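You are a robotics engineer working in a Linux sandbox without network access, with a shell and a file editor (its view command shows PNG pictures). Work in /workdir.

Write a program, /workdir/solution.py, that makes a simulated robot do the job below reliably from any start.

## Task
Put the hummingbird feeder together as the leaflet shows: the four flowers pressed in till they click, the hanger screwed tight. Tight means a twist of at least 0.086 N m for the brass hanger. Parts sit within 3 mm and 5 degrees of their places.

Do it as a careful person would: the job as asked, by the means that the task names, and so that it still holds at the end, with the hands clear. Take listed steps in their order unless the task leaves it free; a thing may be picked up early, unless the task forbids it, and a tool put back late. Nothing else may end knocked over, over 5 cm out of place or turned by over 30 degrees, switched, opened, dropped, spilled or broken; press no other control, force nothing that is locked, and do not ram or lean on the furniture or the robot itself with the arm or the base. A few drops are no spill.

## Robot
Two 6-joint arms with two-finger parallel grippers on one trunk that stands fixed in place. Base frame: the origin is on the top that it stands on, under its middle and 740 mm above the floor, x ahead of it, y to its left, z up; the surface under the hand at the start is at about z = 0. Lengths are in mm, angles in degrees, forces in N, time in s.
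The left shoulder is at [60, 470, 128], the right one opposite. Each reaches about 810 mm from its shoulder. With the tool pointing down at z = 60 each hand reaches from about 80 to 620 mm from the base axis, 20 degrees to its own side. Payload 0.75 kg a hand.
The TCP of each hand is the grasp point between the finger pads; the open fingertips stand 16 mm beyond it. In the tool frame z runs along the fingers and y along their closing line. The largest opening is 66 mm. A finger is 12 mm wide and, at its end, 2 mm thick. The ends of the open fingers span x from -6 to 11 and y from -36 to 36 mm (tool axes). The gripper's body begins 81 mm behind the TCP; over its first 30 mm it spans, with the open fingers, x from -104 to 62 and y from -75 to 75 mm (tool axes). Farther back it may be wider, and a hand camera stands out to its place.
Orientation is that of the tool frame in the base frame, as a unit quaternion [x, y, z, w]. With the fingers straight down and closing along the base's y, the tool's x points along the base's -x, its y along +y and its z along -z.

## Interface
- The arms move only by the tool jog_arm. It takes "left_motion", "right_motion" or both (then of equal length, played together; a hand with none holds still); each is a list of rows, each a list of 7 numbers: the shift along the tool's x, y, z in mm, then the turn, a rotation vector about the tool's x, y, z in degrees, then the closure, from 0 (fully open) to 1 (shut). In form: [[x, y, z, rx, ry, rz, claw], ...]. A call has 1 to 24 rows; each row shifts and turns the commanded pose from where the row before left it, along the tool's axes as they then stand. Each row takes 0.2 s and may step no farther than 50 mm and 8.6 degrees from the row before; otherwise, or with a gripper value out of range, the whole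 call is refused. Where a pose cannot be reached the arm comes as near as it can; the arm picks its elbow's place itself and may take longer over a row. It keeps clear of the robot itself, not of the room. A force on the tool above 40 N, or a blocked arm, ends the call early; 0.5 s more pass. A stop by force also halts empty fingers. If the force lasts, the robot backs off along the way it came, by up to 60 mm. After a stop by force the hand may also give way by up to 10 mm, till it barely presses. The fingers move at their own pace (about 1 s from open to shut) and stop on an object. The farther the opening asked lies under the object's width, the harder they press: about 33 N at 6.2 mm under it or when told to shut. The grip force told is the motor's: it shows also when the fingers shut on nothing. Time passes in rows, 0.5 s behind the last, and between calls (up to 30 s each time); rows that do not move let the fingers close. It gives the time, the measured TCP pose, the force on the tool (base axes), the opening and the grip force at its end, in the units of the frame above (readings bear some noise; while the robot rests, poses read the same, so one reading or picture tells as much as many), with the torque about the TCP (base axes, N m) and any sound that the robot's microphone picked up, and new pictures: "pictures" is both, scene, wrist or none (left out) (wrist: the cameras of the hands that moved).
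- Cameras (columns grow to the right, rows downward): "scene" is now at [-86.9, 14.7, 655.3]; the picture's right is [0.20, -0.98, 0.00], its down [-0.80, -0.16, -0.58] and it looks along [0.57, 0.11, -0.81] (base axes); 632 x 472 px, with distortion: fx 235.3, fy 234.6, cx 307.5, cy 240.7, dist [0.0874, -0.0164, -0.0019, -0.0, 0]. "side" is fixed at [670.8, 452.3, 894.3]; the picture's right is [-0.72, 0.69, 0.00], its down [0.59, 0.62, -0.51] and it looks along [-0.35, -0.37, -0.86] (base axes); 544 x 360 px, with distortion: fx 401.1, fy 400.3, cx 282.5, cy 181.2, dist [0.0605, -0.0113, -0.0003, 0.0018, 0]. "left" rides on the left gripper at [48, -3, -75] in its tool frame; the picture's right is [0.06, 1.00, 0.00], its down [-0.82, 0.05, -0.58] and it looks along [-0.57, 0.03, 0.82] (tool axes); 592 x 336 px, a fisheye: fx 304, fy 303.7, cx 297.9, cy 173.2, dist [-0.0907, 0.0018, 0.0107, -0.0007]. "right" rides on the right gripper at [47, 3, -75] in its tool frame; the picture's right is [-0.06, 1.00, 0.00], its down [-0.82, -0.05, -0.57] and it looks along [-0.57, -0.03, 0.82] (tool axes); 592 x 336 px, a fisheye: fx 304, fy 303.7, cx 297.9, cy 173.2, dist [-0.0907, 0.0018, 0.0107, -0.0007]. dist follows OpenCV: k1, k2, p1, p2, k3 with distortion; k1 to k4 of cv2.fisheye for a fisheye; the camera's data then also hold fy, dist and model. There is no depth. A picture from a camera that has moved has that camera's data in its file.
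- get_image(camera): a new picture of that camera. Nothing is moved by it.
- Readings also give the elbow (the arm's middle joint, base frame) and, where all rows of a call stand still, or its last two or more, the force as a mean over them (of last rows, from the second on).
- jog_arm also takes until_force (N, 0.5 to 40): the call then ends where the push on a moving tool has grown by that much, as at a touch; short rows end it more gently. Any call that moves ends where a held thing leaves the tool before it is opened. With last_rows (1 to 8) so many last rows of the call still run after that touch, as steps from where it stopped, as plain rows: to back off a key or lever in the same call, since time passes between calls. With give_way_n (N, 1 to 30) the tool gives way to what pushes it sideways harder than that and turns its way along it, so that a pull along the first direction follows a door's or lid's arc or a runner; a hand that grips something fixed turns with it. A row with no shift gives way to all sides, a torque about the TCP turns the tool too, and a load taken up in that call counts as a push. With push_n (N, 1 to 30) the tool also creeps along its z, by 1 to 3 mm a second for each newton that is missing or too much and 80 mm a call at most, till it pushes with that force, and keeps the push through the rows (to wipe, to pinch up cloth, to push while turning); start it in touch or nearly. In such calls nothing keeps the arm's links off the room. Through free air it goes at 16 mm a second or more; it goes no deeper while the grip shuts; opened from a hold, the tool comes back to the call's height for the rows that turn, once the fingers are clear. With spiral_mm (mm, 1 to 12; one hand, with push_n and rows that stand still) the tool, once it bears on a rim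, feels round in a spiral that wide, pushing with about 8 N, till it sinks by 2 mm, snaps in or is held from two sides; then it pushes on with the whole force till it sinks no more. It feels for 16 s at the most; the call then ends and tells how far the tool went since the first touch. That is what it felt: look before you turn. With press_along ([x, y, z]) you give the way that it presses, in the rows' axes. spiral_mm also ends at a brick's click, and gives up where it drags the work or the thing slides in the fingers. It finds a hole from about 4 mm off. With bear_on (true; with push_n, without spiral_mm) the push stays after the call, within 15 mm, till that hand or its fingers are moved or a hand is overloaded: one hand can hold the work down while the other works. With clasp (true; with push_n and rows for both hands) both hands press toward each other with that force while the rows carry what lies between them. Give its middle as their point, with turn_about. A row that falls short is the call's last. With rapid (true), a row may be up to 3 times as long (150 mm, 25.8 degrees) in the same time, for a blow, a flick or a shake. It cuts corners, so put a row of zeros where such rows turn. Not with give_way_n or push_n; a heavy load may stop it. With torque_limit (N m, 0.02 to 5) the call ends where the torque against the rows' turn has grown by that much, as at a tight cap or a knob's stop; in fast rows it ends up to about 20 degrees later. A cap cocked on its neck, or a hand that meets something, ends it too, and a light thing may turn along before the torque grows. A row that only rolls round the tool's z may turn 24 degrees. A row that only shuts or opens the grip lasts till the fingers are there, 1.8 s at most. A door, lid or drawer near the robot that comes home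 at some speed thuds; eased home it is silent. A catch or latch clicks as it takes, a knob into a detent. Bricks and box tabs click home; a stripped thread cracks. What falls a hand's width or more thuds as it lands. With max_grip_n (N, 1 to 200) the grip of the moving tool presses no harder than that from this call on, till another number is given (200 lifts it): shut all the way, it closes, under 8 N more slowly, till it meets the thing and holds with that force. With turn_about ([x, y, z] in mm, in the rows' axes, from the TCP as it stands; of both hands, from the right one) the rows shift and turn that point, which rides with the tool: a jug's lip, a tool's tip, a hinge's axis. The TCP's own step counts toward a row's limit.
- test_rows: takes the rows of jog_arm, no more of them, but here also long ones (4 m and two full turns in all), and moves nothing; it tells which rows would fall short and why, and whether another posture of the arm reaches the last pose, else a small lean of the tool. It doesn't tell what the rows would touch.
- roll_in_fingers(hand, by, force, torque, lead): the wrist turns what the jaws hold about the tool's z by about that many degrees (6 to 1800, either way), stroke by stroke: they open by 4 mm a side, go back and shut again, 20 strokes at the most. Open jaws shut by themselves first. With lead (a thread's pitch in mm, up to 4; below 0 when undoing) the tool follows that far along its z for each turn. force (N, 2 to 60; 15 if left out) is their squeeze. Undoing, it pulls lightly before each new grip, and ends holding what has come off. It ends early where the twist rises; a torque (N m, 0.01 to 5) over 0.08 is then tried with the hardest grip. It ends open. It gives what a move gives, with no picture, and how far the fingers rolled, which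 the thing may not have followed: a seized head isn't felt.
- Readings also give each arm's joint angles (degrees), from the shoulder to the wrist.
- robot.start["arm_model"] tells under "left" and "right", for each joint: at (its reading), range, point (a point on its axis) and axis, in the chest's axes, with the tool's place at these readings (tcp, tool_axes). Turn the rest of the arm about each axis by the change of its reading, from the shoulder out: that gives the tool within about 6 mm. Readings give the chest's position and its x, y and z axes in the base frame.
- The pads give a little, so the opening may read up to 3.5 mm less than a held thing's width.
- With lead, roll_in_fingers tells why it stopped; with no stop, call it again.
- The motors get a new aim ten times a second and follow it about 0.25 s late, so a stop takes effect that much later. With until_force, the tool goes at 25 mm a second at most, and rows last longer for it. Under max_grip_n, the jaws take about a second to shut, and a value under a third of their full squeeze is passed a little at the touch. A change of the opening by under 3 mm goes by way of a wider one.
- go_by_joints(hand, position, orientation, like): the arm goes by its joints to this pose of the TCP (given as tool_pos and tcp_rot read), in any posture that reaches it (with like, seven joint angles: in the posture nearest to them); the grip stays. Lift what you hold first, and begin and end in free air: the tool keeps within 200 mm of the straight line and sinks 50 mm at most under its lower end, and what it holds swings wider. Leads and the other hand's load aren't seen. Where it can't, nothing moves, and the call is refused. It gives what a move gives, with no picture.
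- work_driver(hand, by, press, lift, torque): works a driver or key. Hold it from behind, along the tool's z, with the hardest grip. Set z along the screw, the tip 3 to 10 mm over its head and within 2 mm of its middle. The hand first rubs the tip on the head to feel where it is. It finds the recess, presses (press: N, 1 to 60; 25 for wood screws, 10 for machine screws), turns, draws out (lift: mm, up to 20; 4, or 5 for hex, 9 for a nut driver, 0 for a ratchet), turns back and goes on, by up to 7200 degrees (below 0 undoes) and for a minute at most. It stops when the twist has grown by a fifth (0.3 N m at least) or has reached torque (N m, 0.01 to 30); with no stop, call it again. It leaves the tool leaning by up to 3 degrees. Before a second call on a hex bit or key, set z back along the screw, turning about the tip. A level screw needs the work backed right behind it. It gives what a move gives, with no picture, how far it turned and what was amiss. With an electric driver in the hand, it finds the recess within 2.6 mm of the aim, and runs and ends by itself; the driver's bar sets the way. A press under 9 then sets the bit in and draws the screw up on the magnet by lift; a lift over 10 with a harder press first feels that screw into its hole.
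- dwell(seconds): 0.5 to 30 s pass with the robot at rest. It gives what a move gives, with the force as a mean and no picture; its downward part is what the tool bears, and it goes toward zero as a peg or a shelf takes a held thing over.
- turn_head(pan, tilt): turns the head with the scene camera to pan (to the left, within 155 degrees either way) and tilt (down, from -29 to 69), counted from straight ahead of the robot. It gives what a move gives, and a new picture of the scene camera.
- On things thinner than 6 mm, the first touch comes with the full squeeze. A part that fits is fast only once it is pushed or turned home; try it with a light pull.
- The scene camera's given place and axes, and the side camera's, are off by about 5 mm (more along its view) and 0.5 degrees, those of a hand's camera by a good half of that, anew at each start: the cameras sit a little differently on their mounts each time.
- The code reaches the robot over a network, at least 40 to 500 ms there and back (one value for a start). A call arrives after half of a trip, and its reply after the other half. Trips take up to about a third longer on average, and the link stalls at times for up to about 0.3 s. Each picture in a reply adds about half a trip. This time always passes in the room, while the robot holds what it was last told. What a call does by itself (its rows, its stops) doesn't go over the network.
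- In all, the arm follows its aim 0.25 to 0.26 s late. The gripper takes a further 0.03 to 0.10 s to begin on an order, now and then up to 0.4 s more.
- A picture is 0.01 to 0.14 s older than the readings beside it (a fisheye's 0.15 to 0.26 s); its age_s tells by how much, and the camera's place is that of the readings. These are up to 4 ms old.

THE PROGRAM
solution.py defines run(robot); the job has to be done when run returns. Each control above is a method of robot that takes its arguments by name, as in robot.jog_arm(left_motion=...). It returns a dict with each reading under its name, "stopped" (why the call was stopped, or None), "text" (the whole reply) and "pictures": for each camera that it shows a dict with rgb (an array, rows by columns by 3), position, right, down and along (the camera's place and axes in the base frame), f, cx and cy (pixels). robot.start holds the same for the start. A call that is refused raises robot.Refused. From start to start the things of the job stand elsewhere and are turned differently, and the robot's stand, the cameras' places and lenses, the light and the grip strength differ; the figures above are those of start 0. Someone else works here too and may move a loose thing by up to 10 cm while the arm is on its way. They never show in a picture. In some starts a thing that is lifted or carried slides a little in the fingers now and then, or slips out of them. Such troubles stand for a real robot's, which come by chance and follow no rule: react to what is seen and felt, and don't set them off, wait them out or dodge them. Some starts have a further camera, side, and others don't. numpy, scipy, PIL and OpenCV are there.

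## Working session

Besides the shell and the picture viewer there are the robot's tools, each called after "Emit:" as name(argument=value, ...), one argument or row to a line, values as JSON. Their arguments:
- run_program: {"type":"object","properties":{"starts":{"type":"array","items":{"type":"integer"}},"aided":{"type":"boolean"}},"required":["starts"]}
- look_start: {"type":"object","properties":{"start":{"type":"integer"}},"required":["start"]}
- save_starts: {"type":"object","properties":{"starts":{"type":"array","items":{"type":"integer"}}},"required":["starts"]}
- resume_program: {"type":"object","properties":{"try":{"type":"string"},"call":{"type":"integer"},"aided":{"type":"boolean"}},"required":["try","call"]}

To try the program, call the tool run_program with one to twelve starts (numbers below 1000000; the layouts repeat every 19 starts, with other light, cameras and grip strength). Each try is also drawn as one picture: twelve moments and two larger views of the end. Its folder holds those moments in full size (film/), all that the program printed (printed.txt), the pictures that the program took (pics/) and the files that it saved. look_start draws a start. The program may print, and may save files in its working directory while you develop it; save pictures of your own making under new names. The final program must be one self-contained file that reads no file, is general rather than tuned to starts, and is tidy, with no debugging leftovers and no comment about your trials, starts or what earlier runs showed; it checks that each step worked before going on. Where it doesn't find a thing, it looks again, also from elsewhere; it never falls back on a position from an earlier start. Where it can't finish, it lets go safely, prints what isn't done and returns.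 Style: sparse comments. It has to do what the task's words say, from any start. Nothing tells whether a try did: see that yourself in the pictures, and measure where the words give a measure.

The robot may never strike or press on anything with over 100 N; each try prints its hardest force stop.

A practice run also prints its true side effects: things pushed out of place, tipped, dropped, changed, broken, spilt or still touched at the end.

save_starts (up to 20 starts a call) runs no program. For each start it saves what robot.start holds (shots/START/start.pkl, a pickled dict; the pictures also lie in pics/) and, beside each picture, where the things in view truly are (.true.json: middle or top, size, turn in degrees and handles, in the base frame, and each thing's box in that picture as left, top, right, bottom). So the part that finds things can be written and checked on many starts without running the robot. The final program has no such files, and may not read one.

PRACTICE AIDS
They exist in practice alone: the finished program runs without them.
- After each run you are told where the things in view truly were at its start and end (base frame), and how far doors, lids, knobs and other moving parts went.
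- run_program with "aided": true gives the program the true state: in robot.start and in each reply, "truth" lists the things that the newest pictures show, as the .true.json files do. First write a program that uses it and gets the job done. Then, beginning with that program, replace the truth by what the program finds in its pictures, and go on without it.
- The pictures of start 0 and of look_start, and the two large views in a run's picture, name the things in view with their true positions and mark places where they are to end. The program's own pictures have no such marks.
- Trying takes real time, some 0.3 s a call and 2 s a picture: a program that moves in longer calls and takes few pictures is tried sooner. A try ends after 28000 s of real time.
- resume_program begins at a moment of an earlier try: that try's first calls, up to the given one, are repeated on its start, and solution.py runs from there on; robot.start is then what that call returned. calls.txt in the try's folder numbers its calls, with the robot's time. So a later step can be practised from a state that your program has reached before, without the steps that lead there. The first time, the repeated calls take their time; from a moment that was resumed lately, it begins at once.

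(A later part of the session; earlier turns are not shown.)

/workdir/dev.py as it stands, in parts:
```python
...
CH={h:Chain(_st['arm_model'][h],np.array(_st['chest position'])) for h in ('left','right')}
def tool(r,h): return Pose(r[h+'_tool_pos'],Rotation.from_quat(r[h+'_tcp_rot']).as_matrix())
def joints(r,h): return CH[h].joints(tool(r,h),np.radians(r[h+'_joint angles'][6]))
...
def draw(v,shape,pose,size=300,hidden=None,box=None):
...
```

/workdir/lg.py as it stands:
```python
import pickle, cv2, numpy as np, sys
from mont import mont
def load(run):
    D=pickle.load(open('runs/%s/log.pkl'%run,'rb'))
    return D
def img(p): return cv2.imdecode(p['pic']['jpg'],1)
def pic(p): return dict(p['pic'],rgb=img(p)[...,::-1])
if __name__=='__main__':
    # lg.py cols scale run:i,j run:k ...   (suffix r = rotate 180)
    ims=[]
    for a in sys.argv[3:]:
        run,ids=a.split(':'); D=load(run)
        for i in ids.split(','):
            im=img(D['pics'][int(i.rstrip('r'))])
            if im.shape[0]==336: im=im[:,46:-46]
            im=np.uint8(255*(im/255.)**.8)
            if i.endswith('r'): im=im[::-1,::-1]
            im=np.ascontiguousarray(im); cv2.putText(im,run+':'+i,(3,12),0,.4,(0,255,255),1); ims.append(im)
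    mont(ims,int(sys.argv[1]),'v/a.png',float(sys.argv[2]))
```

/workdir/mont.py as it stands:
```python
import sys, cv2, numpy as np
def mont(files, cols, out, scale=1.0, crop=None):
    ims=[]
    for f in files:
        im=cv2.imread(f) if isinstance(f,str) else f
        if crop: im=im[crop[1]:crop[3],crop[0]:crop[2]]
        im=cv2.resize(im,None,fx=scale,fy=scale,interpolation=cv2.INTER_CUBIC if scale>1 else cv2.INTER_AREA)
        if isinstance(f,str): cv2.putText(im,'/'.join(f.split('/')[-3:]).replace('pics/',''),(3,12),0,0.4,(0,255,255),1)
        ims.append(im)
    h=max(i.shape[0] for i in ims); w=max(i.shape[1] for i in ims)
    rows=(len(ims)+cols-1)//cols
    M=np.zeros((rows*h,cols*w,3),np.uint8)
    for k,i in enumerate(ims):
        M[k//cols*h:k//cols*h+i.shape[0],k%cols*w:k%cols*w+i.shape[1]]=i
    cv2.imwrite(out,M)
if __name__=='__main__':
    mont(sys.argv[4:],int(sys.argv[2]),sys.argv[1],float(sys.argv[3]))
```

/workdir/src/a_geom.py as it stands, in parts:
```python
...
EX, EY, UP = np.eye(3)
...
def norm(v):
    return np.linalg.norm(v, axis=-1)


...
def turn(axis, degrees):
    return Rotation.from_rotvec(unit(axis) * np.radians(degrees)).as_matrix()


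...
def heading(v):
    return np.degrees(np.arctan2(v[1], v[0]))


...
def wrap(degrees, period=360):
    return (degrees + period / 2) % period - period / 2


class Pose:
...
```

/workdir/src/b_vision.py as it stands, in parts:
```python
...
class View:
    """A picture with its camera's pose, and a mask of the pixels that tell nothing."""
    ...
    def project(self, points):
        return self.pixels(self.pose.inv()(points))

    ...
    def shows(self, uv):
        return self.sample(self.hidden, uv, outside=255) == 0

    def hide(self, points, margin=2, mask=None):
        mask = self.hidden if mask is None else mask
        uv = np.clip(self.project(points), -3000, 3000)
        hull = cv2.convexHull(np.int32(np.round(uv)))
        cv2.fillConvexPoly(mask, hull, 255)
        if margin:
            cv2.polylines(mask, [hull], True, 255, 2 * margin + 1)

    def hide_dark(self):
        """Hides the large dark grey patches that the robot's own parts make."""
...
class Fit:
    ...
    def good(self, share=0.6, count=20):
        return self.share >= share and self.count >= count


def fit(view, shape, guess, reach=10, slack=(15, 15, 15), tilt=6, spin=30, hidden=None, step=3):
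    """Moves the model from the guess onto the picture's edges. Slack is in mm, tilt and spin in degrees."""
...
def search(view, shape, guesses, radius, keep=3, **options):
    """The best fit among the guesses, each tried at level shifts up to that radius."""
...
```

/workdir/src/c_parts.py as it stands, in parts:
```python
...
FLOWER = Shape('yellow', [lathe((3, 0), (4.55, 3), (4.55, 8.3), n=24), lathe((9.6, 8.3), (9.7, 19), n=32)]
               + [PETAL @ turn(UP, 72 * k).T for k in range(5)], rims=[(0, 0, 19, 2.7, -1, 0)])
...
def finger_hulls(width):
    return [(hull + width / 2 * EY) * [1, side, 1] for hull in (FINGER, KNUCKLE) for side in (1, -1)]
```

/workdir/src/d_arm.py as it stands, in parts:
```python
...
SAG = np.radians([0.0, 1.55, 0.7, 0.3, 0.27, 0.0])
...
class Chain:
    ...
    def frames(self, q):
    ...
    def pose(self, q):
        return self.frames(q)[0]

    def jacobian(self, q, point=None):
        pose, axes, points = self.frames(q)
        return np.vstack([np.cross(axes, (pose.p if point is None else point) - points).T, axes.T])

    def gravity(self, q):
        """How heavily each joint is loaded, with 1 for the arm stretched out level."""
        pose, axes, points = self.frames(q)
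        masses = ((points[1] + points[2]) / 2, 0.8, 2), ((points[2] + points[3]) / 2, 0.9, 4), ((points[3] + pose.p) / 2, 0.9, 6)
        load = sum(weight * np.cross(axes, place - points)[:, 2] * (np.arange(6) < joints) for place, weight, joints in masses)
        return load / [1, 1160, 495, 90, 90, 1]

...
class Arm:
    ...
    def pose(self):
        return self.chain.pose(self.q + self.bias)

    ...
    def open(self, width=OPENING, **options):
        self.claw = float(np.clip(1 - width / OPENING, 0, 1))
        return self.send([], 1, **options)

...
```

Emit:
run_program(
  starts=[1,13,5],
  aided=true,
)

```text
start 1: the program ran to its end; ended at 445 s after 353 calls; force stops 0; side effects: none; picture: runs/008_start1/film.png
truly, at the start (base frame, mm): feeder basin middle [351.0, 80.0, 39.0], turned -38.0 degrees; feeder cover middle [306.0, 442.0, 14.0], turned -125.0 degrees; ant guard cup middle [132.0, 141.0, 11.0], turned 136.0 degrees; brass hanger middle [245.0, -99.0, 42.0], turned -54.0 degrees; feeder flower middle [479.0, -273.0, 12.0], turned 165.0 degrees; feeder flower middle [534.0, -28.0, 12.0], turned -167.0 degrees; feeder flower middle [241.0, -183.0, 12.0], turned -17.0 degrees; feeder flower middle [499.0, -217.0, 12.0], turned 159.0 degrees; drying board middle [370.0, -180.0, 14.0], turned -90.0 degrees; feeder leaflet middle [641.0, 309.0, 133.0], turned -86.0 degrees
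truly, at the end (base frame, mm): feeder basin middle [221.0, 32.0, 39.0], turned -61.0 degrees; feeder cover middle [221.0, 33.0, 34.0], turned 172.0 degrees; ant guard cup middle [221.0, 33.0, 59.0], turned 138.0 degrees; brass hanger middle [221.0, 32.0, 112.0], turned -8.0 degrees; feeder flower middle [269.0, 26.0, 35.0], turned 125.0 degrees; feeder flower middle [534.0, -28.0, 12.0], turned -167.0 degrees; feeder flower middle [228.0, 66.0, 43.0], turned -9.0 degrees; feeder flower middle [499.0, -217.0, 12.0], turned 159.0 degrees; drying board middle [370.0, -180.0, 14.0], turned -90.0 degrees

start 13: the program ran to its end; ended at 205 s after 140 calls; force stops 0; side effects: hf basin is still touched; hf board is still touched; picture: runs/008_start13/film.png
truly, at the start (base frame, mm): feeder basin middle [313.0, 139.0, 39.0], turned 23.0 degrees; feeder cover middle [491.0, 415.0, 14.0], turned -10.0 degrees; ant guard cup middle [211.0, 311.0, 11.0], turned 120.0 degrees; brass hanger middle [408.0, -320.0, 42.0], turned 164.0 degrees; feeder flower middle [251.0, -240.0, 12.0], turned -22.0 degrees; feeder flower middle [516.0, -50.0, 12.0], turned -75.0 degrees; feeder flower middle [301.0, -316.0, 11.0], turned 151.0 degrees; feeder flower middle [537.0, 72.0, 12.0], turned -102.0 degrees; drying board middle [370.0, -180.0, 14.0], turned -90.0 degrees; feeder leaflet middle [712.0, 185.0, 133.0], turned -90.0 degrees
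truly, at the end (base frame, mm): feeder basin middle [132.0, 123.0, 166.0], turned 7.0 degrees; feeder cover middle [419.0, 407.0, 14.0], turned -10.0 degrees; ant guard cup middle [211.0, 311.0, 11.0], turned 120.0 degrees; brass hanger middle [408.0, -320.0, 42.0], turned 164.0 degrees; feeder flower middle [212.0, 15.0, 11.0], turned 153.0 degrees; feeder flower middle [516.0, -50.0, 12.0], turned -75.0 degrees; feeder flower middle [301.0, -316.0, 11.0], turned 151.0 degrees; feeder flower middle [537.0, 72.0, 12.0], turned -102.0 degrees; drying board middle [360.0, -190.0, 14.0], turned -87.0 degrees; feeder leaflet middle [712.0, 185.0, 133.0], turned -90.0 degrees

start 5: the program ran to its end; ended at 400 s after 343 calls; force stops 0; side effects: none; picture: runs/008_start5/film.png
truly, at the start (base frame, mm): feeder basin middle [372.0, 87.0, 39.0], turned 138.0 degrees; feeder cover middle [456.0, 388.0, 14.0], turned -61.0 degrees; ant guard cup middle [256.0, 344.0, 11.0], turned 160.0 degrees; brass hanger middle [382.0, -141.0, 58.0], turned 88.0 degrees; feeder flower middle [460.0, -356.0, 12.0], turned -163.0 degrees; feeder flower middle [238.0, -177.0, 12.0], turned 126.0 degrees; feeder flower middle [503.0, -161.0, 12.0], turned 90.0 degrees; feeder flower middle [499.0, -267.0, 12.0], turned -137.0 degrees; drying board middle [352.0, -197.0, 14.0], turned -95.0 degrees; feeder leaflet middle [692.0, 228.0, 133.0], turned -94.0 degrees
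truly, at the end (base frame, mm): feeder basin middle [230.0, -1.0, 39.0], turned 119.0 degrees; feeder cover middle [230.0, -2.0, 34.0], turned -121.0 degrees; ant guard cup middle [229.0, 0.0, 59.0], turned 123.0 degrees; brass hanger middle [250.0, -82.0, 34.0], turned -8.0 degrees; feeder flower middle [260.0, 34.0, 44.0], turned -120.0 degrees; feeder flower middle [238.0, -177.0, 12.0], turned 126.0 degrees; feeder flower middle [503.0, -161.0, 12.0], turned 90.0 degrees; feeder flower middle [541.0, -235.0, 11.0], turned -123.0 degrees; drying board middle [352.0, -197.0, 14.0], turned -95.0 degrees
```

```bash
cd /workdir; sed -E 's/ +/ /g; s/\[ /[/g' runs/008_start1/notes.txt | cut -c1-190 | sed -n '11,200p' | awk '!/ cover 0/ || NR%3==0' | head -135
```

```text
[23 49s p12] cover 1.0 242 [0.01 -0.24 0.12 0.03 -0.01 -0.07]
[25 52s p13] held 32.8 0.97 255 [1.43 -0.3 0.07 -0.09 0.03 3.77]
[26 54s p14] lifted 32.8 0.93 243 [0.03 -0.07 -0.03 0.11 -0.04 0.47] 309,443,110/-122/0
[29 63s p17] r cover 0.92 163 0.97 259 rel [0.54 -0.13 2.83] tilt [0. 0.] F [2.8 -6.4 -0.7] 221,34,84/177/0 220,33,39/-55/0
[32 68s p20] r cover 0.93 167 0.96 242 rel [-0.72 -0.71 -8.73] tilt [-0. 0.3] F [2.1 -1.3 1.8] 219,34,73/177/0 219,33,39/-55/0
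[35 75s p23] r cover 0.92 159 0.97 232 rel [-0.73 -1.31 -38.24] tilt [-0.1 -0. ] F [1.4 -0.8 1.7] 219,34,43/177/0 219,34,39/-55/0
[39 83s p26] seat [0.66 -1.58 20.26] [0.09 -0.14 57.3 ] 217,32,34/178/0
[45 96s p29] flower 0.99 74 [3.79 -3.24 8.07 0.04 -0.36 54.16]
[46 98s p30] flower 0.92 88 [0.07 -0.65 -0.75 -0.66 -0.11 71.73]
[49 102s p31] held 26.2 0.78 61 [-1.15 0.97 -1.4 -0.76 -2.35 0.25]
[50 105s p32] lifted 26.2 0.83 68 [-0.04 -0.77 0.32 -2.07 -0.26 -1.04] 239,-182,133/-17/2
[52 110s p33] r flower 0.94 77 0.91 211 rel [9.81 -0.58 13.25] tilt [-1.4 1.4] F [-3.7 -14.7 -1.3] 228,83,51/11/1 218,32,39/-55/0
[53 112s p34] r flower 0.85 71 0.85 138 rel [6.58 2.94 5.8 ] tilt [-2.4 0.7] F [7.4 10. 2.8] 225,85,44/10/1 218,32,39/-55/0
[54 113s p35] r flower 0.93 77 0.86 136 rel [-1.12 3.49 5.06] tilt [1.7 -3. ] F [5.6 10.8 5.2] 218,85,44/11/3 218,32,39/-55/0
[55 115s p36] l flower 0.95 39 0.96 310 rel [-2.54 9.97 12.44] tilt [-0.4 1.4] F [-2.4 -17.5 2.2] 222,80,48/11/0 218,32,39/-55/0
[56 116s p37] r flower 0.94 79 0.95 146 rel [3.28 -2.99 9.95] tilt [-0.9 0.3] F [2.4 -3.1 4.8] 222,80,47/11/0 218,32,39/-55/0
[57 118s p38] r flower 0.96 82 0.93 140 rel [4.19 -0.55 5.89] tilt [-0.6 -0.6] F [4.6 5.6 9.4] 222,82,44/10/1 218,32,39/-55/0
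[57 118s p39] l flower 0.85 34 0.95 298 rel [-1.42 9.71 7.23] tilt [-2. 2.1] F [4.6 5.6 9.4] 222,82,44/10/1 218,32,39/-55/0
[59 121s p40] r flower 0.07 9 0.97 241 rel [-0.42 -11.11 23.35] tilt [0.7 -0.6] F [-2.7 -17.9 -3.2] 219,67,43/-1/74 218,32,39/-55/0
[59 121s p41] l flower 0.43 20 0.95 315 rel [-5.82 -0.13 9.62] tilt [-1.4 0.3] F [-2.7 -17.9 -3.2] 219,67,43/-1/74 218,32,39/-55/0
[65 130s p42] press [2.45 -11.09 48.93] [4.4 16.1 1.6] 219,67,43/-1/74
[66 131s p43] press [2.65 -10.98 45.23] [3.4 12.5 0.4] 219,67,43/-1/74
[67 133s p44] press [3.17 -11.33 41.64] [3.6 13.4 1.5] 219,67,43/-1/74
[68 134s p45] press [3.45 -10.27 39.65] [3.3 11.6 1.6] 219,67,43/-1/74
[69 136s p46] press [3.49 -10.69 35.35] [3.5 11.4 0.2] 219,67,43/-1/74
[70 137s p47] press [3.58 -10.54 31.36] [3.3 13.6 1.2] 219,67,43/-1/74
[71 139s p48] press [3.69 -11.03 27.96] [3.2 12.8 0.8] 220,66,43/-1/75
[72 141s p49] press [3.47 -11.35 24.85] [-1.4 -5.5 0.9] 220,66,43/-2/76
[73 143s p50] press [4.19 -10.17 22.98] [0.9 3.7 2.8] 220,66,43/-2/76
[76 148s p51] r flower 0.14 14 0.94 353 rel [-1.71 -14.56 27.95] tilt [1.6 -3.5] F [-4.7 -11.5 -2.4] 220,65,43/-2/75 218,32,39/-55/0
[76 148s p52] l flower 0.17 9 0.95 358 rel [-10.03 -6.44 19.43] tilt [1.3 0.6] F [-4.7 -11.5 -2.4] 220,65,43/-2/75 218,32,39/-55/0
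[79 155s p53] flower 0.99 73 [4.13 0.67 9.53 0.09 -0.76 -18.12]
[80 156s p54] flower 0.9 86 [-0.4 -0.34 -0.79 -1.3 0.49 71.74]
[84 162s p55] held 26.2 0.81 67 [-0.75 -0. -0.7 -1.37 -0.72 -0.65]
[85 165s p56] lifted 26.2 0.91 73 [-0.7 -0.26 0.62 -0.4 0.9 0.39] 479,-272,130/164/2
[87 170s p57] r flower 0.93 76 0.95 223 rel [4.86 -4.16 11.46] tilt [1.4 2.8] F [-0.8 -2.2 1.2] 272,26,50/133/1 218,32,39/-55/0
[88 172s p58] r flower 0.9 74 0.86 176 rel [2.2 2.11 5.33] tilt [-0.8 -1.3] F [4.9 9.4 2.8] 269,31,44/133/3 218,32,39/-55/0
[89 173s p59] r flower 0.93 79 0.77 138 rel [-5.05 -1.38 3.83] tilt [1.1 0.7] F [-3. -9.8 -0.9] 264,29,42/133/1 218,32,39/-55/0
[90 175s p60] l flower 0.62 13 0.96 340 rel [-6.49 14.81 5.05] tilt [-2.3 0.6] F [3.2 7.5 0. ] 267,31,39/133/2 218,32,39/-55/0
[91 176s p61] r flower 0.89 75 0.58 96 rel [-0.66 -1.91 -1.29] tilt [0. -0.7] F [-0.6 2.1 3.8] 268,31,36/133/2 219,32,39/-55/0
[92 178s p61] >> heard: snap
[92 178s p62] r flower 0.9 76 0.57 99 rel [-3.26 0.83 -1.39] tilt [-2. -2.1] F [-0.3 0.3 8.1] 269,31,35/133/2 220,33,39/-55/0
[93 180s p63] r flower 0.88 75 0.58 103 rel [-3.34 0.74 -1.39] tilt [-1.8 -1.8] F [0.3 1. 10.7] 269,32,35/133/1 220,34,39/-55/0
[93 180s p64] l flower 0.65 15 0.93 326 rel [-7.13 13.7 1.55] tilt [-1.9 -0.4] F [0.3 1. 10.7] 269,32,35/133/1 220,34,39/-55/0
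[95 184s p65] r flower 0.94 101 0.92 210 rel [-3.56 1. -0.78] tilt [0.3 1. ] F [0.2 1.7 -2.9] 269,31,35/133/0 220,34,39/-55/0
[95 184s p66] l flower 0.81 30 0.96 338 rel [-6.63 11.9 0.39] tilt [-0.9 -1.6] F [0.2 1.7 -2.9] 269,31,35/133/0 220,34,39/-55/0
[101 192s p67] press [-3.76 0.94 18.18] [1.5 4.2 1.5] 269,31,35/133/0
[102 194s p68] press [-3.25 1.54 16.63] [0.8 4.8 1.6] 269,31,35/133/0
[103 196s p69] press [-3.22 1.5 16.45] [2.3 4.9 9.3] 269,31,35/133/0
[104 197s p70] press [-3. 2.57 16.49] [2.3 4.3 11.1] 269,32,35/133/0
[105 199s p71] press [-2.84 2.8 16.44] [1.3 2.5 14.2] 269,33,35/133/0
[106 201s p72] press [-2.71 3.03 16.46] [0.2 1.7 15. ] 269,33,35/133/0
[107 203s p73] press [-2.28 4.06 16.32] [-0.5 -1.5 17.2] 270,34,35/133/0
[108 204s p74] press [-1.93 4.68 16.38] [-0.9 -0.5 20.3] 270,35,35/133/0
[109 206s p75] press [-1.52 5.58 16.33] [-0.4 -0.8 22.3] 271,36,35/133/0
[112 211s p76] r flower 0.99 101 0.91 253 rel [-3.98 0.85 -0.33] tilt [1.3 1.8] F [-3.5 -6.2 -2.5] 270,34,35/133/0 222,36,39/-54/0
[112 211s p77] l flower 0.68 26 0.95 329 rel [-4.2 6.07 -3.3 ] tilt [-0.2 0.6] F [-3.5 -6.2 -2.5] 270,34,35/133/0 222,36,39/-54/0
[116 221s p78] cup 0.91 208 [3.5 -1.08 -1.13 0.32 -0.18 0.51]
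[117 223s p79] cup 0.8 241 [0.11 -0.26 0.47 -0.16 -0. -1.43]
[120 228s p80] held 44.9 0.55 164 [-2.66 -0.68 -0.03 -0.48 -0.3 12.46]
[121 231s p81] lifted 44.9 0.63 188 [0.04 -0.04 -0.07 -0. -0.01 -2.17] 128,141,107/136/0
[122 233s p82] l cup 0.57 170 0.92 238 rel [-1.44 0.31 17.15] tilt [0.3 1.3] F [-3.1 7.8 -1.4] 221,34,106/144/1 222,36,39/-54/0
[123 235s p83] l cup 0.61 181 0.91 234 rel [1.46 -0.51 2.43] tilt [-0.1 -0.4] F [0.3 1.8 1. ] 224,34,91/144/1 222,36,39/-54/0
[124 237s p84] l cup 0.57 171 0.91 233 rel [-0.31 -0.89 1.38] tilt [0.2 -0.2] F [3.1 -7.7 -0.4] 222,33,90/144/1 222,36,39/-54/0
[124 237s p85] r cup 0.69 55 0.87 300 rel [-0.75 -4.88 2.55] tilt [0. -0.9] F [3.1 -7.7 -0.4] 222,33,90/144/1 222,36,39/-54/0
[125 239s p86] l cup 0.52 156 0.91 233 rel [-0.2 -1.59 0.45] tilt [1. -2.3] F [2.7 -4.6 6.7] 222,32,89/145/3 222,36,39/-54/0
[126 241s p87] l cup 0.46 137 0.92 228 rel [0.01 -1.57 -0.22] tilt [3.5 -8.1] F [1.9 -3.1 8.4] 223,31,88/145/10 222,36,39/-54/0
[127 242s p88] l cup 0.5 148 0.91 255 rel [-1.3 2.12 -7.13] tilt [4.8 -11.8] F [1.5 -1.3 3.4] 222,34,81/146/13 222,36,39/-54/0
[128 244s p89] l cup 0.5 148 0.92 259 rel [-1.07 2.13 -9.32] tilt [4.7 -11.9] F [1.3 -1.5 3.8] 222,34,78/146/13 221,36,39/-54/0
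[129 247s p90] l cup 0.49 145 0.93 253 rel [-0.52 1.55 -19.83] tilt [1.5 -5.2] F [0.9 0.2 4.7] 222,34,69/146/6 222,34,39/-54/0
[130 249s p91] l cup 0.42 126 0.9 237 rel [-0.43 1.2 -28.16] tilt [0.7 -3. ] F [1.6 0. 5.8] 221,34,60/146/4 222,34,39/-54/0
[131 252s p92] l cup 0.44 133 0.86 219 rel [-0.11 0.06 -29.03] tilt [0. 0.3] F [0.3 0.4 10.9] 222,32,59/148/0 222,33,39/-54/0
[131 252s p93] r cup 0.5 30 0.88 274 rel [-2.51 -6.27 -25.57] tilt [0.1 0.5] F [0.3 0.4 10.9] 222,32,59/148/0 222,33,39/-54/0
[133 255s p94] cup 221,33,59/146/0
[137 264s p95] hanger 0.38 24 [4.52 -2.15 -0.09 -0.03 0.28 0.6 ]
[138 265s p96] hanger 0.27 19 [4.39 -2.35 0.14 -0.24 0.3 0.72]
[142 271s p97] held 4.7 0.2 10 [-1.9 -5.72 15.49 -1.35 -3.24 0.2 ]
[143 274s p98] lifted 4.7 0.16 11 [-1.5 0.74 -9.37 -4.71 1.05 25.01] 239,-101,138/-54/2
[144 277s p99] r hanger 0.0 0 0.97 304 rel [-0.22 -1.12 30.08] tilt [-6.4 1.3] F [-3.7 -10.8 -4.4] 226,30,139/-8/2 222,33,39/-54/0
[145 279s p100] r hanger 0.0 0 0.96 293 rel [1.96 1.12 9.7 ] tilt [-0.1 -1.4] F [1. 4.3 11.3] 232,32,119/-8/9 222,33,39/-54/0
[146 281s p101] r hanger 0.0 0 0.96 295 rel [2.02 1.11 9.63] tilt [-0.2 -0.7] F [-1.7 -8.1 8. ] 232,32,119/-8/9 222,33,39/-54/0
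[147 283s p102] l hanger 0.76 52 0.84 303 rel [3.65 -1.71 -0.73] tilt [8.7 0.6] F [-0.1 -7.4 14.4] 232,32,118/-8/11 222,33,39/-54/0
[148 284s p103] r hanger 0.0 0 0.95 293 rel [2.65 0.93 8.26] tilt [-0.9 -1. ] F [3.1 4.5 15.4] 232,32,118/-8/11 222,33,39/-54/0
[148 284s p104] l hanger 0.76 41 0.84 303 rel [2.57 -3.35 -1.89] tilt [10.3 0.1] F [3.1 4.5 15.4] 232,32,118/-8/11 222,33,39/-54/0
[149 288s p105] turn -15.44 0.57 [0.1, -0.02, 0.08] [0.3 -1.2 9.3] 4.7 139.44 223,28,116/-98/6 221,31,39/-54/0
[150 292s p106] turn 74.45 0.68 [-0.06, -0.08, 0.08] [1.4 -3.8 10.7] 4.7 137.1 219,31,115/172/0 219,31,39/-54/0
[154 301s p108] regrip 132.0 219,31,115/172/0
[157 307s p109] turn -15.68 0.81 [0.0, -0.31, 0.09] [-0.5 -0.1 6.8] 4.5 131.25 219,37,115/85/0 219,37,39/-56/0
[158 311s p110] turn 74.68 0.45 [0.01, 0.06, 0.13] [-0.4 0.6 5.3] 4.6 130.52 221,34,115/-6/0 221,34,39/-58/0
[162 321s p112] regrip 131.75 221,31,115/-7/0
[165 327s p113] turn -15.42 0.55 [0.29, -0.29, 0.09] [-1.5 -5.8 1.3] 4.9 130.85 221,31,115/-96/0 221,31,39/-58/0
[166 331s p114] turn 74.48 0.66 [-0.04, 0.05, 0.12] [2.5 5.6 10.1] 4.7 129.9 221,31,114/173/0 221,31,39/-58/0
[170 341s p116] regrip 131.66 221,31,114/173/0
[173 348s p117] turn -15.28 0.41 [0.22, -0.28, 0.07] [-2. -4.2 2.8] 5.2 130.65 221,33,114/84/0 221,33,39/-59/0
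[174 351s p118] turn 74.71 0.42 [0.15, -0.09, 0.07] [-2.6 -4. 2.3] 4.8 129.71 220,32,114/-7/0 220,32,39/-58/0
[178 360s p120] regrip 131.1 220,31,114/-7/0
[181 367s p121] turn -15.32 0.45 [0.21, -0.34, 0.09] [-2.3 -5.3 2.5] 5.1 130.46 220,31,114/-96/0 220,31,39/-58/0
[182 370s p122] turn 74.88 0.26 [-0.02, -0.02, 0.08] [-1.9 -5.9 3. ] 4.5 129.48 220,32,113/173/0 220,32,39/-58/0
[186 380s p124] regrip 132.28 220,31,113/173/0
[189 386s p125] turn -15.71 0.84 [0.05, -0.28, 0.07] [0.6 1.3 7.3] 5.0 131.44 220,33,113/84/0 220,33,39/-59/0
[190 389s p126] turn 74.57 0.56 [0.17, -0.17, 0.07] [-2.7 -7.5 1.6] 4.8 130.73 220,33,113/-7/0 220,33,39/-60/0
[194 399s p128] regrip 131.4 220,31,113/-7/0
[197 405s p129] turn -15.45 0.58 [0.23, -0.26, 0.08] [-2.7 -6.1 1.8] 4.9 130.73 220,32,113/-96/0 220,32,39/-60/0
[198 408s p130] turn 74.62 0.52 [-0.01, -0.16, 0.06] [0.8 0.2 6. ] 4.7 129.83 220,32,112/173/0 220,32,39/-60/0
[202 419s p132] regrip 131.39 219,30,112/173/0
[205 425s p133] turn -15.46 0.59 [0.15, -0.35, 0.11] [-1.6 -2.4 3.9] 4.8 130.72 220,34,113/84/1 219,34,40/-60/1
[206 428s p134] turn 74.49 0.64 [0.03, 0.07, 0.13] [-0.4 0.9 4.2] 4.7 129.7 220,33,112/-6/0 220,33,39/-61/0
[210 438s p136] regrip 131.15 220,31,112/-7/0
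```

```bash
cd /workdir
cat > t6.py <<'E'
exec(open('dev.py').read())
D=load('008_start1'); L=D['log']; h='right'
for i in list(range(50,57))+list(range(85,92)):
    a,b=L[i],L[i+1]
    if h+'_motion' not in b['args']: continue
    q=joints(b['r'],h); P,ax,pt=CH[h].frames(q); tau=CH[h].jacobian(q,pt[3]).T@np.r_[np.array(b['r'][h+'_wrist_force'])/1000,0,0,0]
    print(i+2,len(b['args'][h+'_motion']),'daim',np.degrees(b['aim'][h]-a['aim'][h])[:5],'dq',np.degrees(q-joints(a['r'],h))[:5],'aim-q-sag',np.degrees(b['aim'][h]-q-SAG*CH[h].gravity(q))[:5],'tau',tau[:3])
print(np.degrees(q))
X=[];Y=[];Z=[]
for run in ('008_start1','008_start5'):
  D=load(run)
  for h in ('left','right'):
    x=[];y=[];z=[]
    for l in D['log'][2:]:
        if h+'_motion' in l['args']:
            r=l['r']
            if 'out of reach' in r['text'] or r['stopped']: break
            q=joints(r,h); P,ax,pt=CH[h].frames(q)
            tau=CH[h].jacobian(q).T@np.r_[np.array(r[h+'_wrist_force'])/1000,r[h+'_torque']]
            tw=CH[h].jacobian(q,pt[3]).T@np.r_[np.array(r[h+'_wrist_force'])/1000,0,0,0]
            x.append(CH[h].gravity(q)); y.append(np.degrees(l['aim'][h]-q)); z.append((tau,tw))
    x,y,z=map(np.array,(x,y,z)); print(run,h,len(x))
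    for j in range(6):
        o=''
        for k in (0,1):
            A=np.c_[x[:,j],z[:,k,j],np.ones(len(x))]; c=np.linalg.lstsq(A,y[:,j],rcond=None)[0]; o+=' %s res %.2f'%(c,np.std(y[:,j]-A@c))
        print(j,o,'spread',np.percentile(y[:,j]-np.degrees(SAG[j])*x[:,j],[10,30,70,90]))
E
python3 t6.py
```

```text
52 6 daim [  0.26  -2.59  16.6   -0.03 -12.96] dq [-0.48  0.11 10.68 -0.02 -9.86] aim-q-sag [ 0.8   1.34 -1.08  0.12  0.27] tau [-0.56 -1.42 -0.03]
53 5 daim [ 0.25 -4.07  7.89  1.81 -5.74] dq [-0.13 -1.94  5.2   1.3  -4.48] aim-q-sag [ 1.17 -0.79  1.61  0.62 -0.98] tau [-2.29 -0.01 -0.71]
54 4 daim [-1.02 -1.95  4.34  2.52 -2.31] dq [-0.34 -2.48  4.95  2.58 -3.18] aim-q-sag [ 0.49 -0.28  1.01  0.55 -0.11] tau [-1.11 -1.36 -1.59]
55 3 daim [ 1.34  3.74 -5.83 -2.8   4.81] dq [ 0.32  2.21 -5.12 -2.18  5.1 ] aim-q-sag [ 1.51  1.26  0.3  -0.06 -0.41] tau [-1.8  -3.7  -0.89]
56 3 daim [ 0.   -1.07  1.81 -0.   -1.13] dq [ 0.03 -0.11  0.26 -0.05 -0.26] aim-q-sag [ 1.48  0.29  1.85 -0.01 -1.28] tau [-1.87 -3.08 -1.47]
57 3 daim [ 0.   -0.05  0.85 -0.   -0.81] dq [ 0.06 -0.25  1.17 -0.16 -1.48] aim-q-sag [ 1.41  0.5   1.53  0.15 -0.6 ] tau [-1.54 -4.51 -2.77]
58 1 daim [0. 0. 0. 0. 0.] dq [-0.03  0.09 -0.15  0.15  0.11] aim-q-sag [ 1.44  0.41  1.68 -0.   -0.71] tau [-1.88 -3.17 -1.81]
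87 6 daim [-0.71  1.16  9.48 -0.08 -9.56] dq [-0.54  1.2   8.77 -0.18 -9.54] aim-q-sag [-0.08  0.77  0.02 -0.1   0.13] tau [-0.09 -0.99 -0.27]
88 4 daim [ 1.29 -3.3   5.88 -0.2  -6.68] dq [ 0.55 -2.13  5.17 -0.1  -6.32] aim-q-sag [ 0.65 -0.42  0.73 -0.2  -0.21] tau [-0.39 -0.05 -1.4 ]
89 3 daim [ 0.04  1.85 -2.03  0.5   2.06] dq [ 0.44  0.87 -1.2   0.13  2.12] aim-q-sag [ 0.25  0.56 -0.1   0.17 -0.29] tau [-0.58 -0.89  0.8 ]
90 3 daim [-0.66 -1.23  1.49 -1.1  -1.75] dq [-0.09  0.01  0.61 -0.53 -1.45] aim-q-sag [-0.32 -0.67  0.79 -0.4  -0.58] tau [ 0.01  1.08 -0.45]
91 4 daim [ 0.    1.19  0.44 -0.   -0.62] dq [-0.06  0.01  0.42 -0.17 -0.63] aim-q-sag [-0.25  0.5   0.8  -0.23 -0.58] tau [ 0.74 -1.82 -1.22]
92 4 daim [ 0.    0.19  0.43 -0.   -0.62] dq [-0.01  0.06  0.09  0.09 -0.36] aim-q-sag [-0.25  0.63  1.14 -0.32 -0.84] tau [ 0.21 -4.32 -2.39]
93 4 daim [ 0.    0.2   0.42 -0.   -0.62] dq [ 0.03 -0.04  0.11 -0.13 -0.37] aim-q-sag [-0.27  0.87  1.46 -0.19 -1.08] tau [ 0.06 -5.6  -3.21]
[66.75 40.99 60.38 -0.52 78.06 68.58]
008_start1 left 57
0  [ 0.   -0.22  0.08] res 0.27 [ 0.   -0.35  0.11] res 0.25 spread [-0.21 -0.11  0.16  0.41]
1  [ 1.26 -0.27 -0.13] res 0.54 [ 1.42 -0.31  0.01] res 0.39 spread [-0.7  -0.46  0.74  0.89]
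2  [ 1.43 -0.25  0.41] res 0.27 [ 1.2  -0.3   0.27] res 0.32 spread [-0.62 -0.05  0.37  0.56]
3  [ 1.51 -0.71 -0.19] res 0.23 [ 1.21  0.   -0.21] res 0.25 spread [-0.42 -0.26 -0.08  0.06]
4  [0.21 0.03 0.03] res 0.28 [0.24 0.   0.02] res 0.28 spread [-0.26 -0.13  0.23  0.36]
5  [ 0.   -1.67  0.2 ] res 0.31 [0.   0.   0.18] res 0.32 spread [-0.12  0.08  0.32  0.42]
008_start1 right 155
0  [ 0.   -0.57  0.04] res 0.20 [ 0.   -0.6   0.03] res 0.20 spread [-0.2  -0.11  0.09  0.45]
1  [ 0.52 -0.13 -0.49] res 0.70 [ 1.02 -0.22 -0.26] res 0.55 spread [-0.59  0.25  0.67  1.08]
2  [-2.29 -0.22 -2.3 ] res 0.90 [-2.02 -0.31 -2.17] res 0.93 spread [-0.56 -0.01  0.55  1.11]
3  [ 0.41 -0.42  0.  ] res 0.14 [0.35 0.   0.  ] res 0.15 spread [-0.18 -0.06  0.07  0.17]
4  [ 0.49  0.01 -0.19] res 0.56 [ 0.51  0.   -0.19] res 0.57 spread [-0.68 -0.4  -0.04  0.21]
5  [ 0.   -3.44  0.04] res 0.22 [-0.    0.    0.04] res 0.34 spread [-0.39 -0.19  0.24  0.53]
008_start5 left 52
0  [ 0.   -0.51  0.05] res 0.23 [ 0.   -0.48  0.05] res 0.23 spread [-0.36 -0.17  0.23  0.35]
1  [ 1.32 -0.17 -0.04] res 0.57 [ 1.69 -0.3   0.15] res 0.38 spread [-0.8  -0.39  0.59  0.82]
2  [ 2.21 -0.31  1.28] res 0.30 [ 1.77 -0.46  0.9 ] res 0.37 spread [-0.76 -0.28  0.66  0.96]
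3  [ 1.05 -0.2  -0.04] res 0.18 [ 0.97  0.   -0.04] res 0.18 spread [-0.22 -0.12  0.07  0.21]
4  [-0.01  0.14 -0.2 ] res 0.34 [ 0.21  0.   -0.21] res 0.37 spread [-0.68 -0.36 -0.03  0.28]
5  [-0.   -3.43 -0.04] res 0.21 [ 0.    0.   -0.03] res 0.28 spread [-0.37 -0.19  0.14  0.32]
008_start5 right 154
0  [ 0.   -0.17 -0.02] res 0.19 [ 0.   -0.27 -0.01] res 0.18 spread [-0.26 -0.17  0.05  0.18]
1  [ 0.83 -0.32 -0.01] res 0.51 [ 0.78 -0.44 -0.  ] res 0.30 spread [-0.29  0.08  1.03  1.19]
2  [ 4.64 -0.2   2.63] res 0.40 [ 2.61 -0.4   1.02] res 0.39 spread [-1.15 -0.75 -0.34  0.08]
3  [ 0.58  0.05 -0.01] res 0.12 [ 0.58  0.   -0.01] res 0.12 spread [-0.19 -0.09  0.03  0.11]
4  [0.82 0.01 0.07] res 0.26 [0.84 0.   0.06] res 0.26 spread [-0.24 -0.08  0.23  0.45]
5  [ 0.   -3.94 -0.13] res 0.19 [ 0.    0.   -0.17] res 0.30 spread [-0.52 -0.36  0.    0.23]
```

```bash
cd /workdir; cat >> dev.py <<'E'
def view_of(p,bias=None):
    h=p['h']; v=View(pic(p))
    if h in CH:
        T=tool(p['r'],h); v.tool=CH[h].pose(joints(p['r'],h)+(p['bias'][h] if bias is None else bias[h])); v.pose=v.tool*Pose(**p['mount'][h])
        v.hide_dark()
        for hull in finger_hulls(p['r'][h+'_grip_width']): v.hide(v.tool(hull))
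    return v
def true_pose(t,mid):
    return Pose(np.array(t['centre'])-mid*UP,turn(UP,t['yaw']))
E
cat > t1.py <<'E'
exec(open('dev.py').read())
ims=[]
for run in ('008_start1','008_start5'):
    D=load(run); bias=D['pics'][-1]['bias']
    for i,p in enumerate(D['pics']):
        if not(25<i<100): continue
        v=view_of(p,bias)
        for t in p['truth']:
            if 'flower' in t['name'] and t['tilt']<3:
                g=true_pose(t,12); d=norm(g([0,0,15])-v.pose.p); uv=v.project(g([0,0,15]))
                if d<175 and v.shows(uv[None])[0] and 150<uv[0]<450:
                    F=search(v,FLOWER,[g*Pose(R=turn(UP,a)) for a in (0,24,48)],10,tilt=1,slack=40); F=fit(v,FLOWER,F.pose,tilt=1,slack=40)
                    if F.good(.8):
                        print(run,i,round(d),round(F.share,2),'ratio %.3f'%(d/norm(F.pose([0,0,15])-v.pose.p)),F.pose.p-g.p,round(wrap(heading(F.pose.R[:,0])-t['yaw'],72)))
                        if len(ims)<4: ims.append(draw(v,FLOWER,F.pose,375))
D=load('008_start1')
for i in (95,96,97,99): ims.append(cv2.resize(img(D['pics'][i])[:300,146:446],(375,375),interpolation=cv2.INTER_CUBIC))
mont(ims,4,'v/a.png')
E
python3 t1.py
```

```text
008_start1 29 155 0.97 ratio 1.053 [ 5.07 -2.85  8.51] -18
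008_start1 30 124 0.91 ratio 1.058 [ 4.78 -3.32  7.41] -18
008_start1 31 101 0.82 ratio 1.051 [ 4.49 -2.92  5.57] -18
008_start1 33 102 0.93 ratio 1.077 [ 5.17 -3.6   6.74] -18
008_start1 34 101 0.84 ratio 1.074 [ 5.04 -3.08  6.54] -17
008_start1 37 102 0.95 ratio 1.079 [ 5.   -3.22  6.89] -19
008_start1 38 101 0.95 ratio 1.073 [ 5.4  -3.28  6.15] -18
008_start1 53 159 0.97 ratio 1.057 [ 4.2   0.61 10.17] -18
008_start1 54 124 0.91 ratio 1.055 [4.48 0.56 8.46] -19
008_start1 55 101 0.8 ratio 1.054 [4.07 0.53 7.53] -18
008_start1 56 101 0.88 ratio 1.055 [3.07 0.61 7.24] -18
008_start1 57 100 0.86 ratio 1.051 [2.74 0.56 6.58] -17
008_start1 59 100 0.96 ratio 1.057 [1.36 0.65 6.64] -18
008_start1 61 100 0.96 ratio 1.062 [2.21 0.02 7.58] -18
008_start1 62 100 0.93 ratio 1.064 [1.31 0.92 7.37] -18
008_start1 63 100 0.9 ratio 1.060 [2.07 0.96 7.28] -18
008_start1 65 111 0.94 ratio 1.067 [1.27 0.84 8.2 ] -18
008_start1 76 119 1.0 ratio 1.063 [1.52 0.42 8.36] -18
008_start5 27 99 0.93 ratio 1.052 [ 2.37 -1.97  5.65] -18
008_start5 28 100 0.95 ratio 1.062 [ 1.87 -2.56  6.25] -18
008_start5 29 100 0.97 ratio 1.061 [ 2.17 -2.6   6.12] -18
008_start5 31 99 0.93 ratio 1.052 [ 3.05 -2.46  5.56] -18
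008_start5 33 140 0.95 ratio 1.069 [ 1.46 -2.67  9.35] -17
008_start5 44 140 0.99 ratio 1.067 [ 2.65 -2.24  8.98] -17
008_start5 46 159 0.97 ratio 1.054 [ 1.75 -0.47  8.99] -17
008_start5 50 140 0.96 ratio 1.058 [ 3.03 -1.57  8.31] -17
008_start5 51 118 0.96 ratio 1.061 [ 2.64 -1.25  7.43] -17
008_start5 52 136 1.0 ratio 1.062 [ 2.5  -1.74  8.66] -18
008_start5 54 135 0.98 ratio 1.051 [ 3.01 -0.77  7.36] -18
008_start5 55 132 1.0 ratio 1.059 [ 2.8  -1.48  8.  ] -18
008_start5 56 128 0.94 ratio 1.061 [ 2.65 -1.48  8.1 ] -17
008_start5 57 125 0.98 ratio 1.056 [ 2.77 -0.99  7.44] -17
008_start5 58 120 0.98 ratio 1.057 [ 2.95 -1.09  7.35] -18
008_start5 60 141 1.0 ratio 1.062 [ 3.02 -1.3   8.94] -17
008_start5 71 145 1.0 ratio 1.061 [ 2.26 -2.24  9.05] -18
008_start5 77 151 0.94 ratio 1.083 [ 0.2   1.91 12.41] -18
008_start5 78 135 0.96 ratio 1.082 [ 0.61  0.43 11.28] -18
008_start5 79 128 0.95 ratio 1.077 [ 1.14  1.48 10.36] -18
008_start5 81 131 0.89 ratio 1.074 [ 1.34 -0.11 10.32] -19
008_start5 82 128 0.88 ratio 1.073 [ 0.91 -0.09  9.89] -19
008_start5 83 124 0.88 ratio 1.068 [1.87 0.85 9.55] -19
008_start5 84 122 0.91 ratio 1.070 [1.88 0.13 9.52] -19
008_start5 85 114 0.87 ratio 1.076 [0.82 0.51 9.36] -18
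008_start5 86 111 0.91 ratio 1.073 [1.13 0.65 8.99] -18
008_start5 88 164 0.97 ratio 1.082 [ 1.02  1.44 13.45] -19
```

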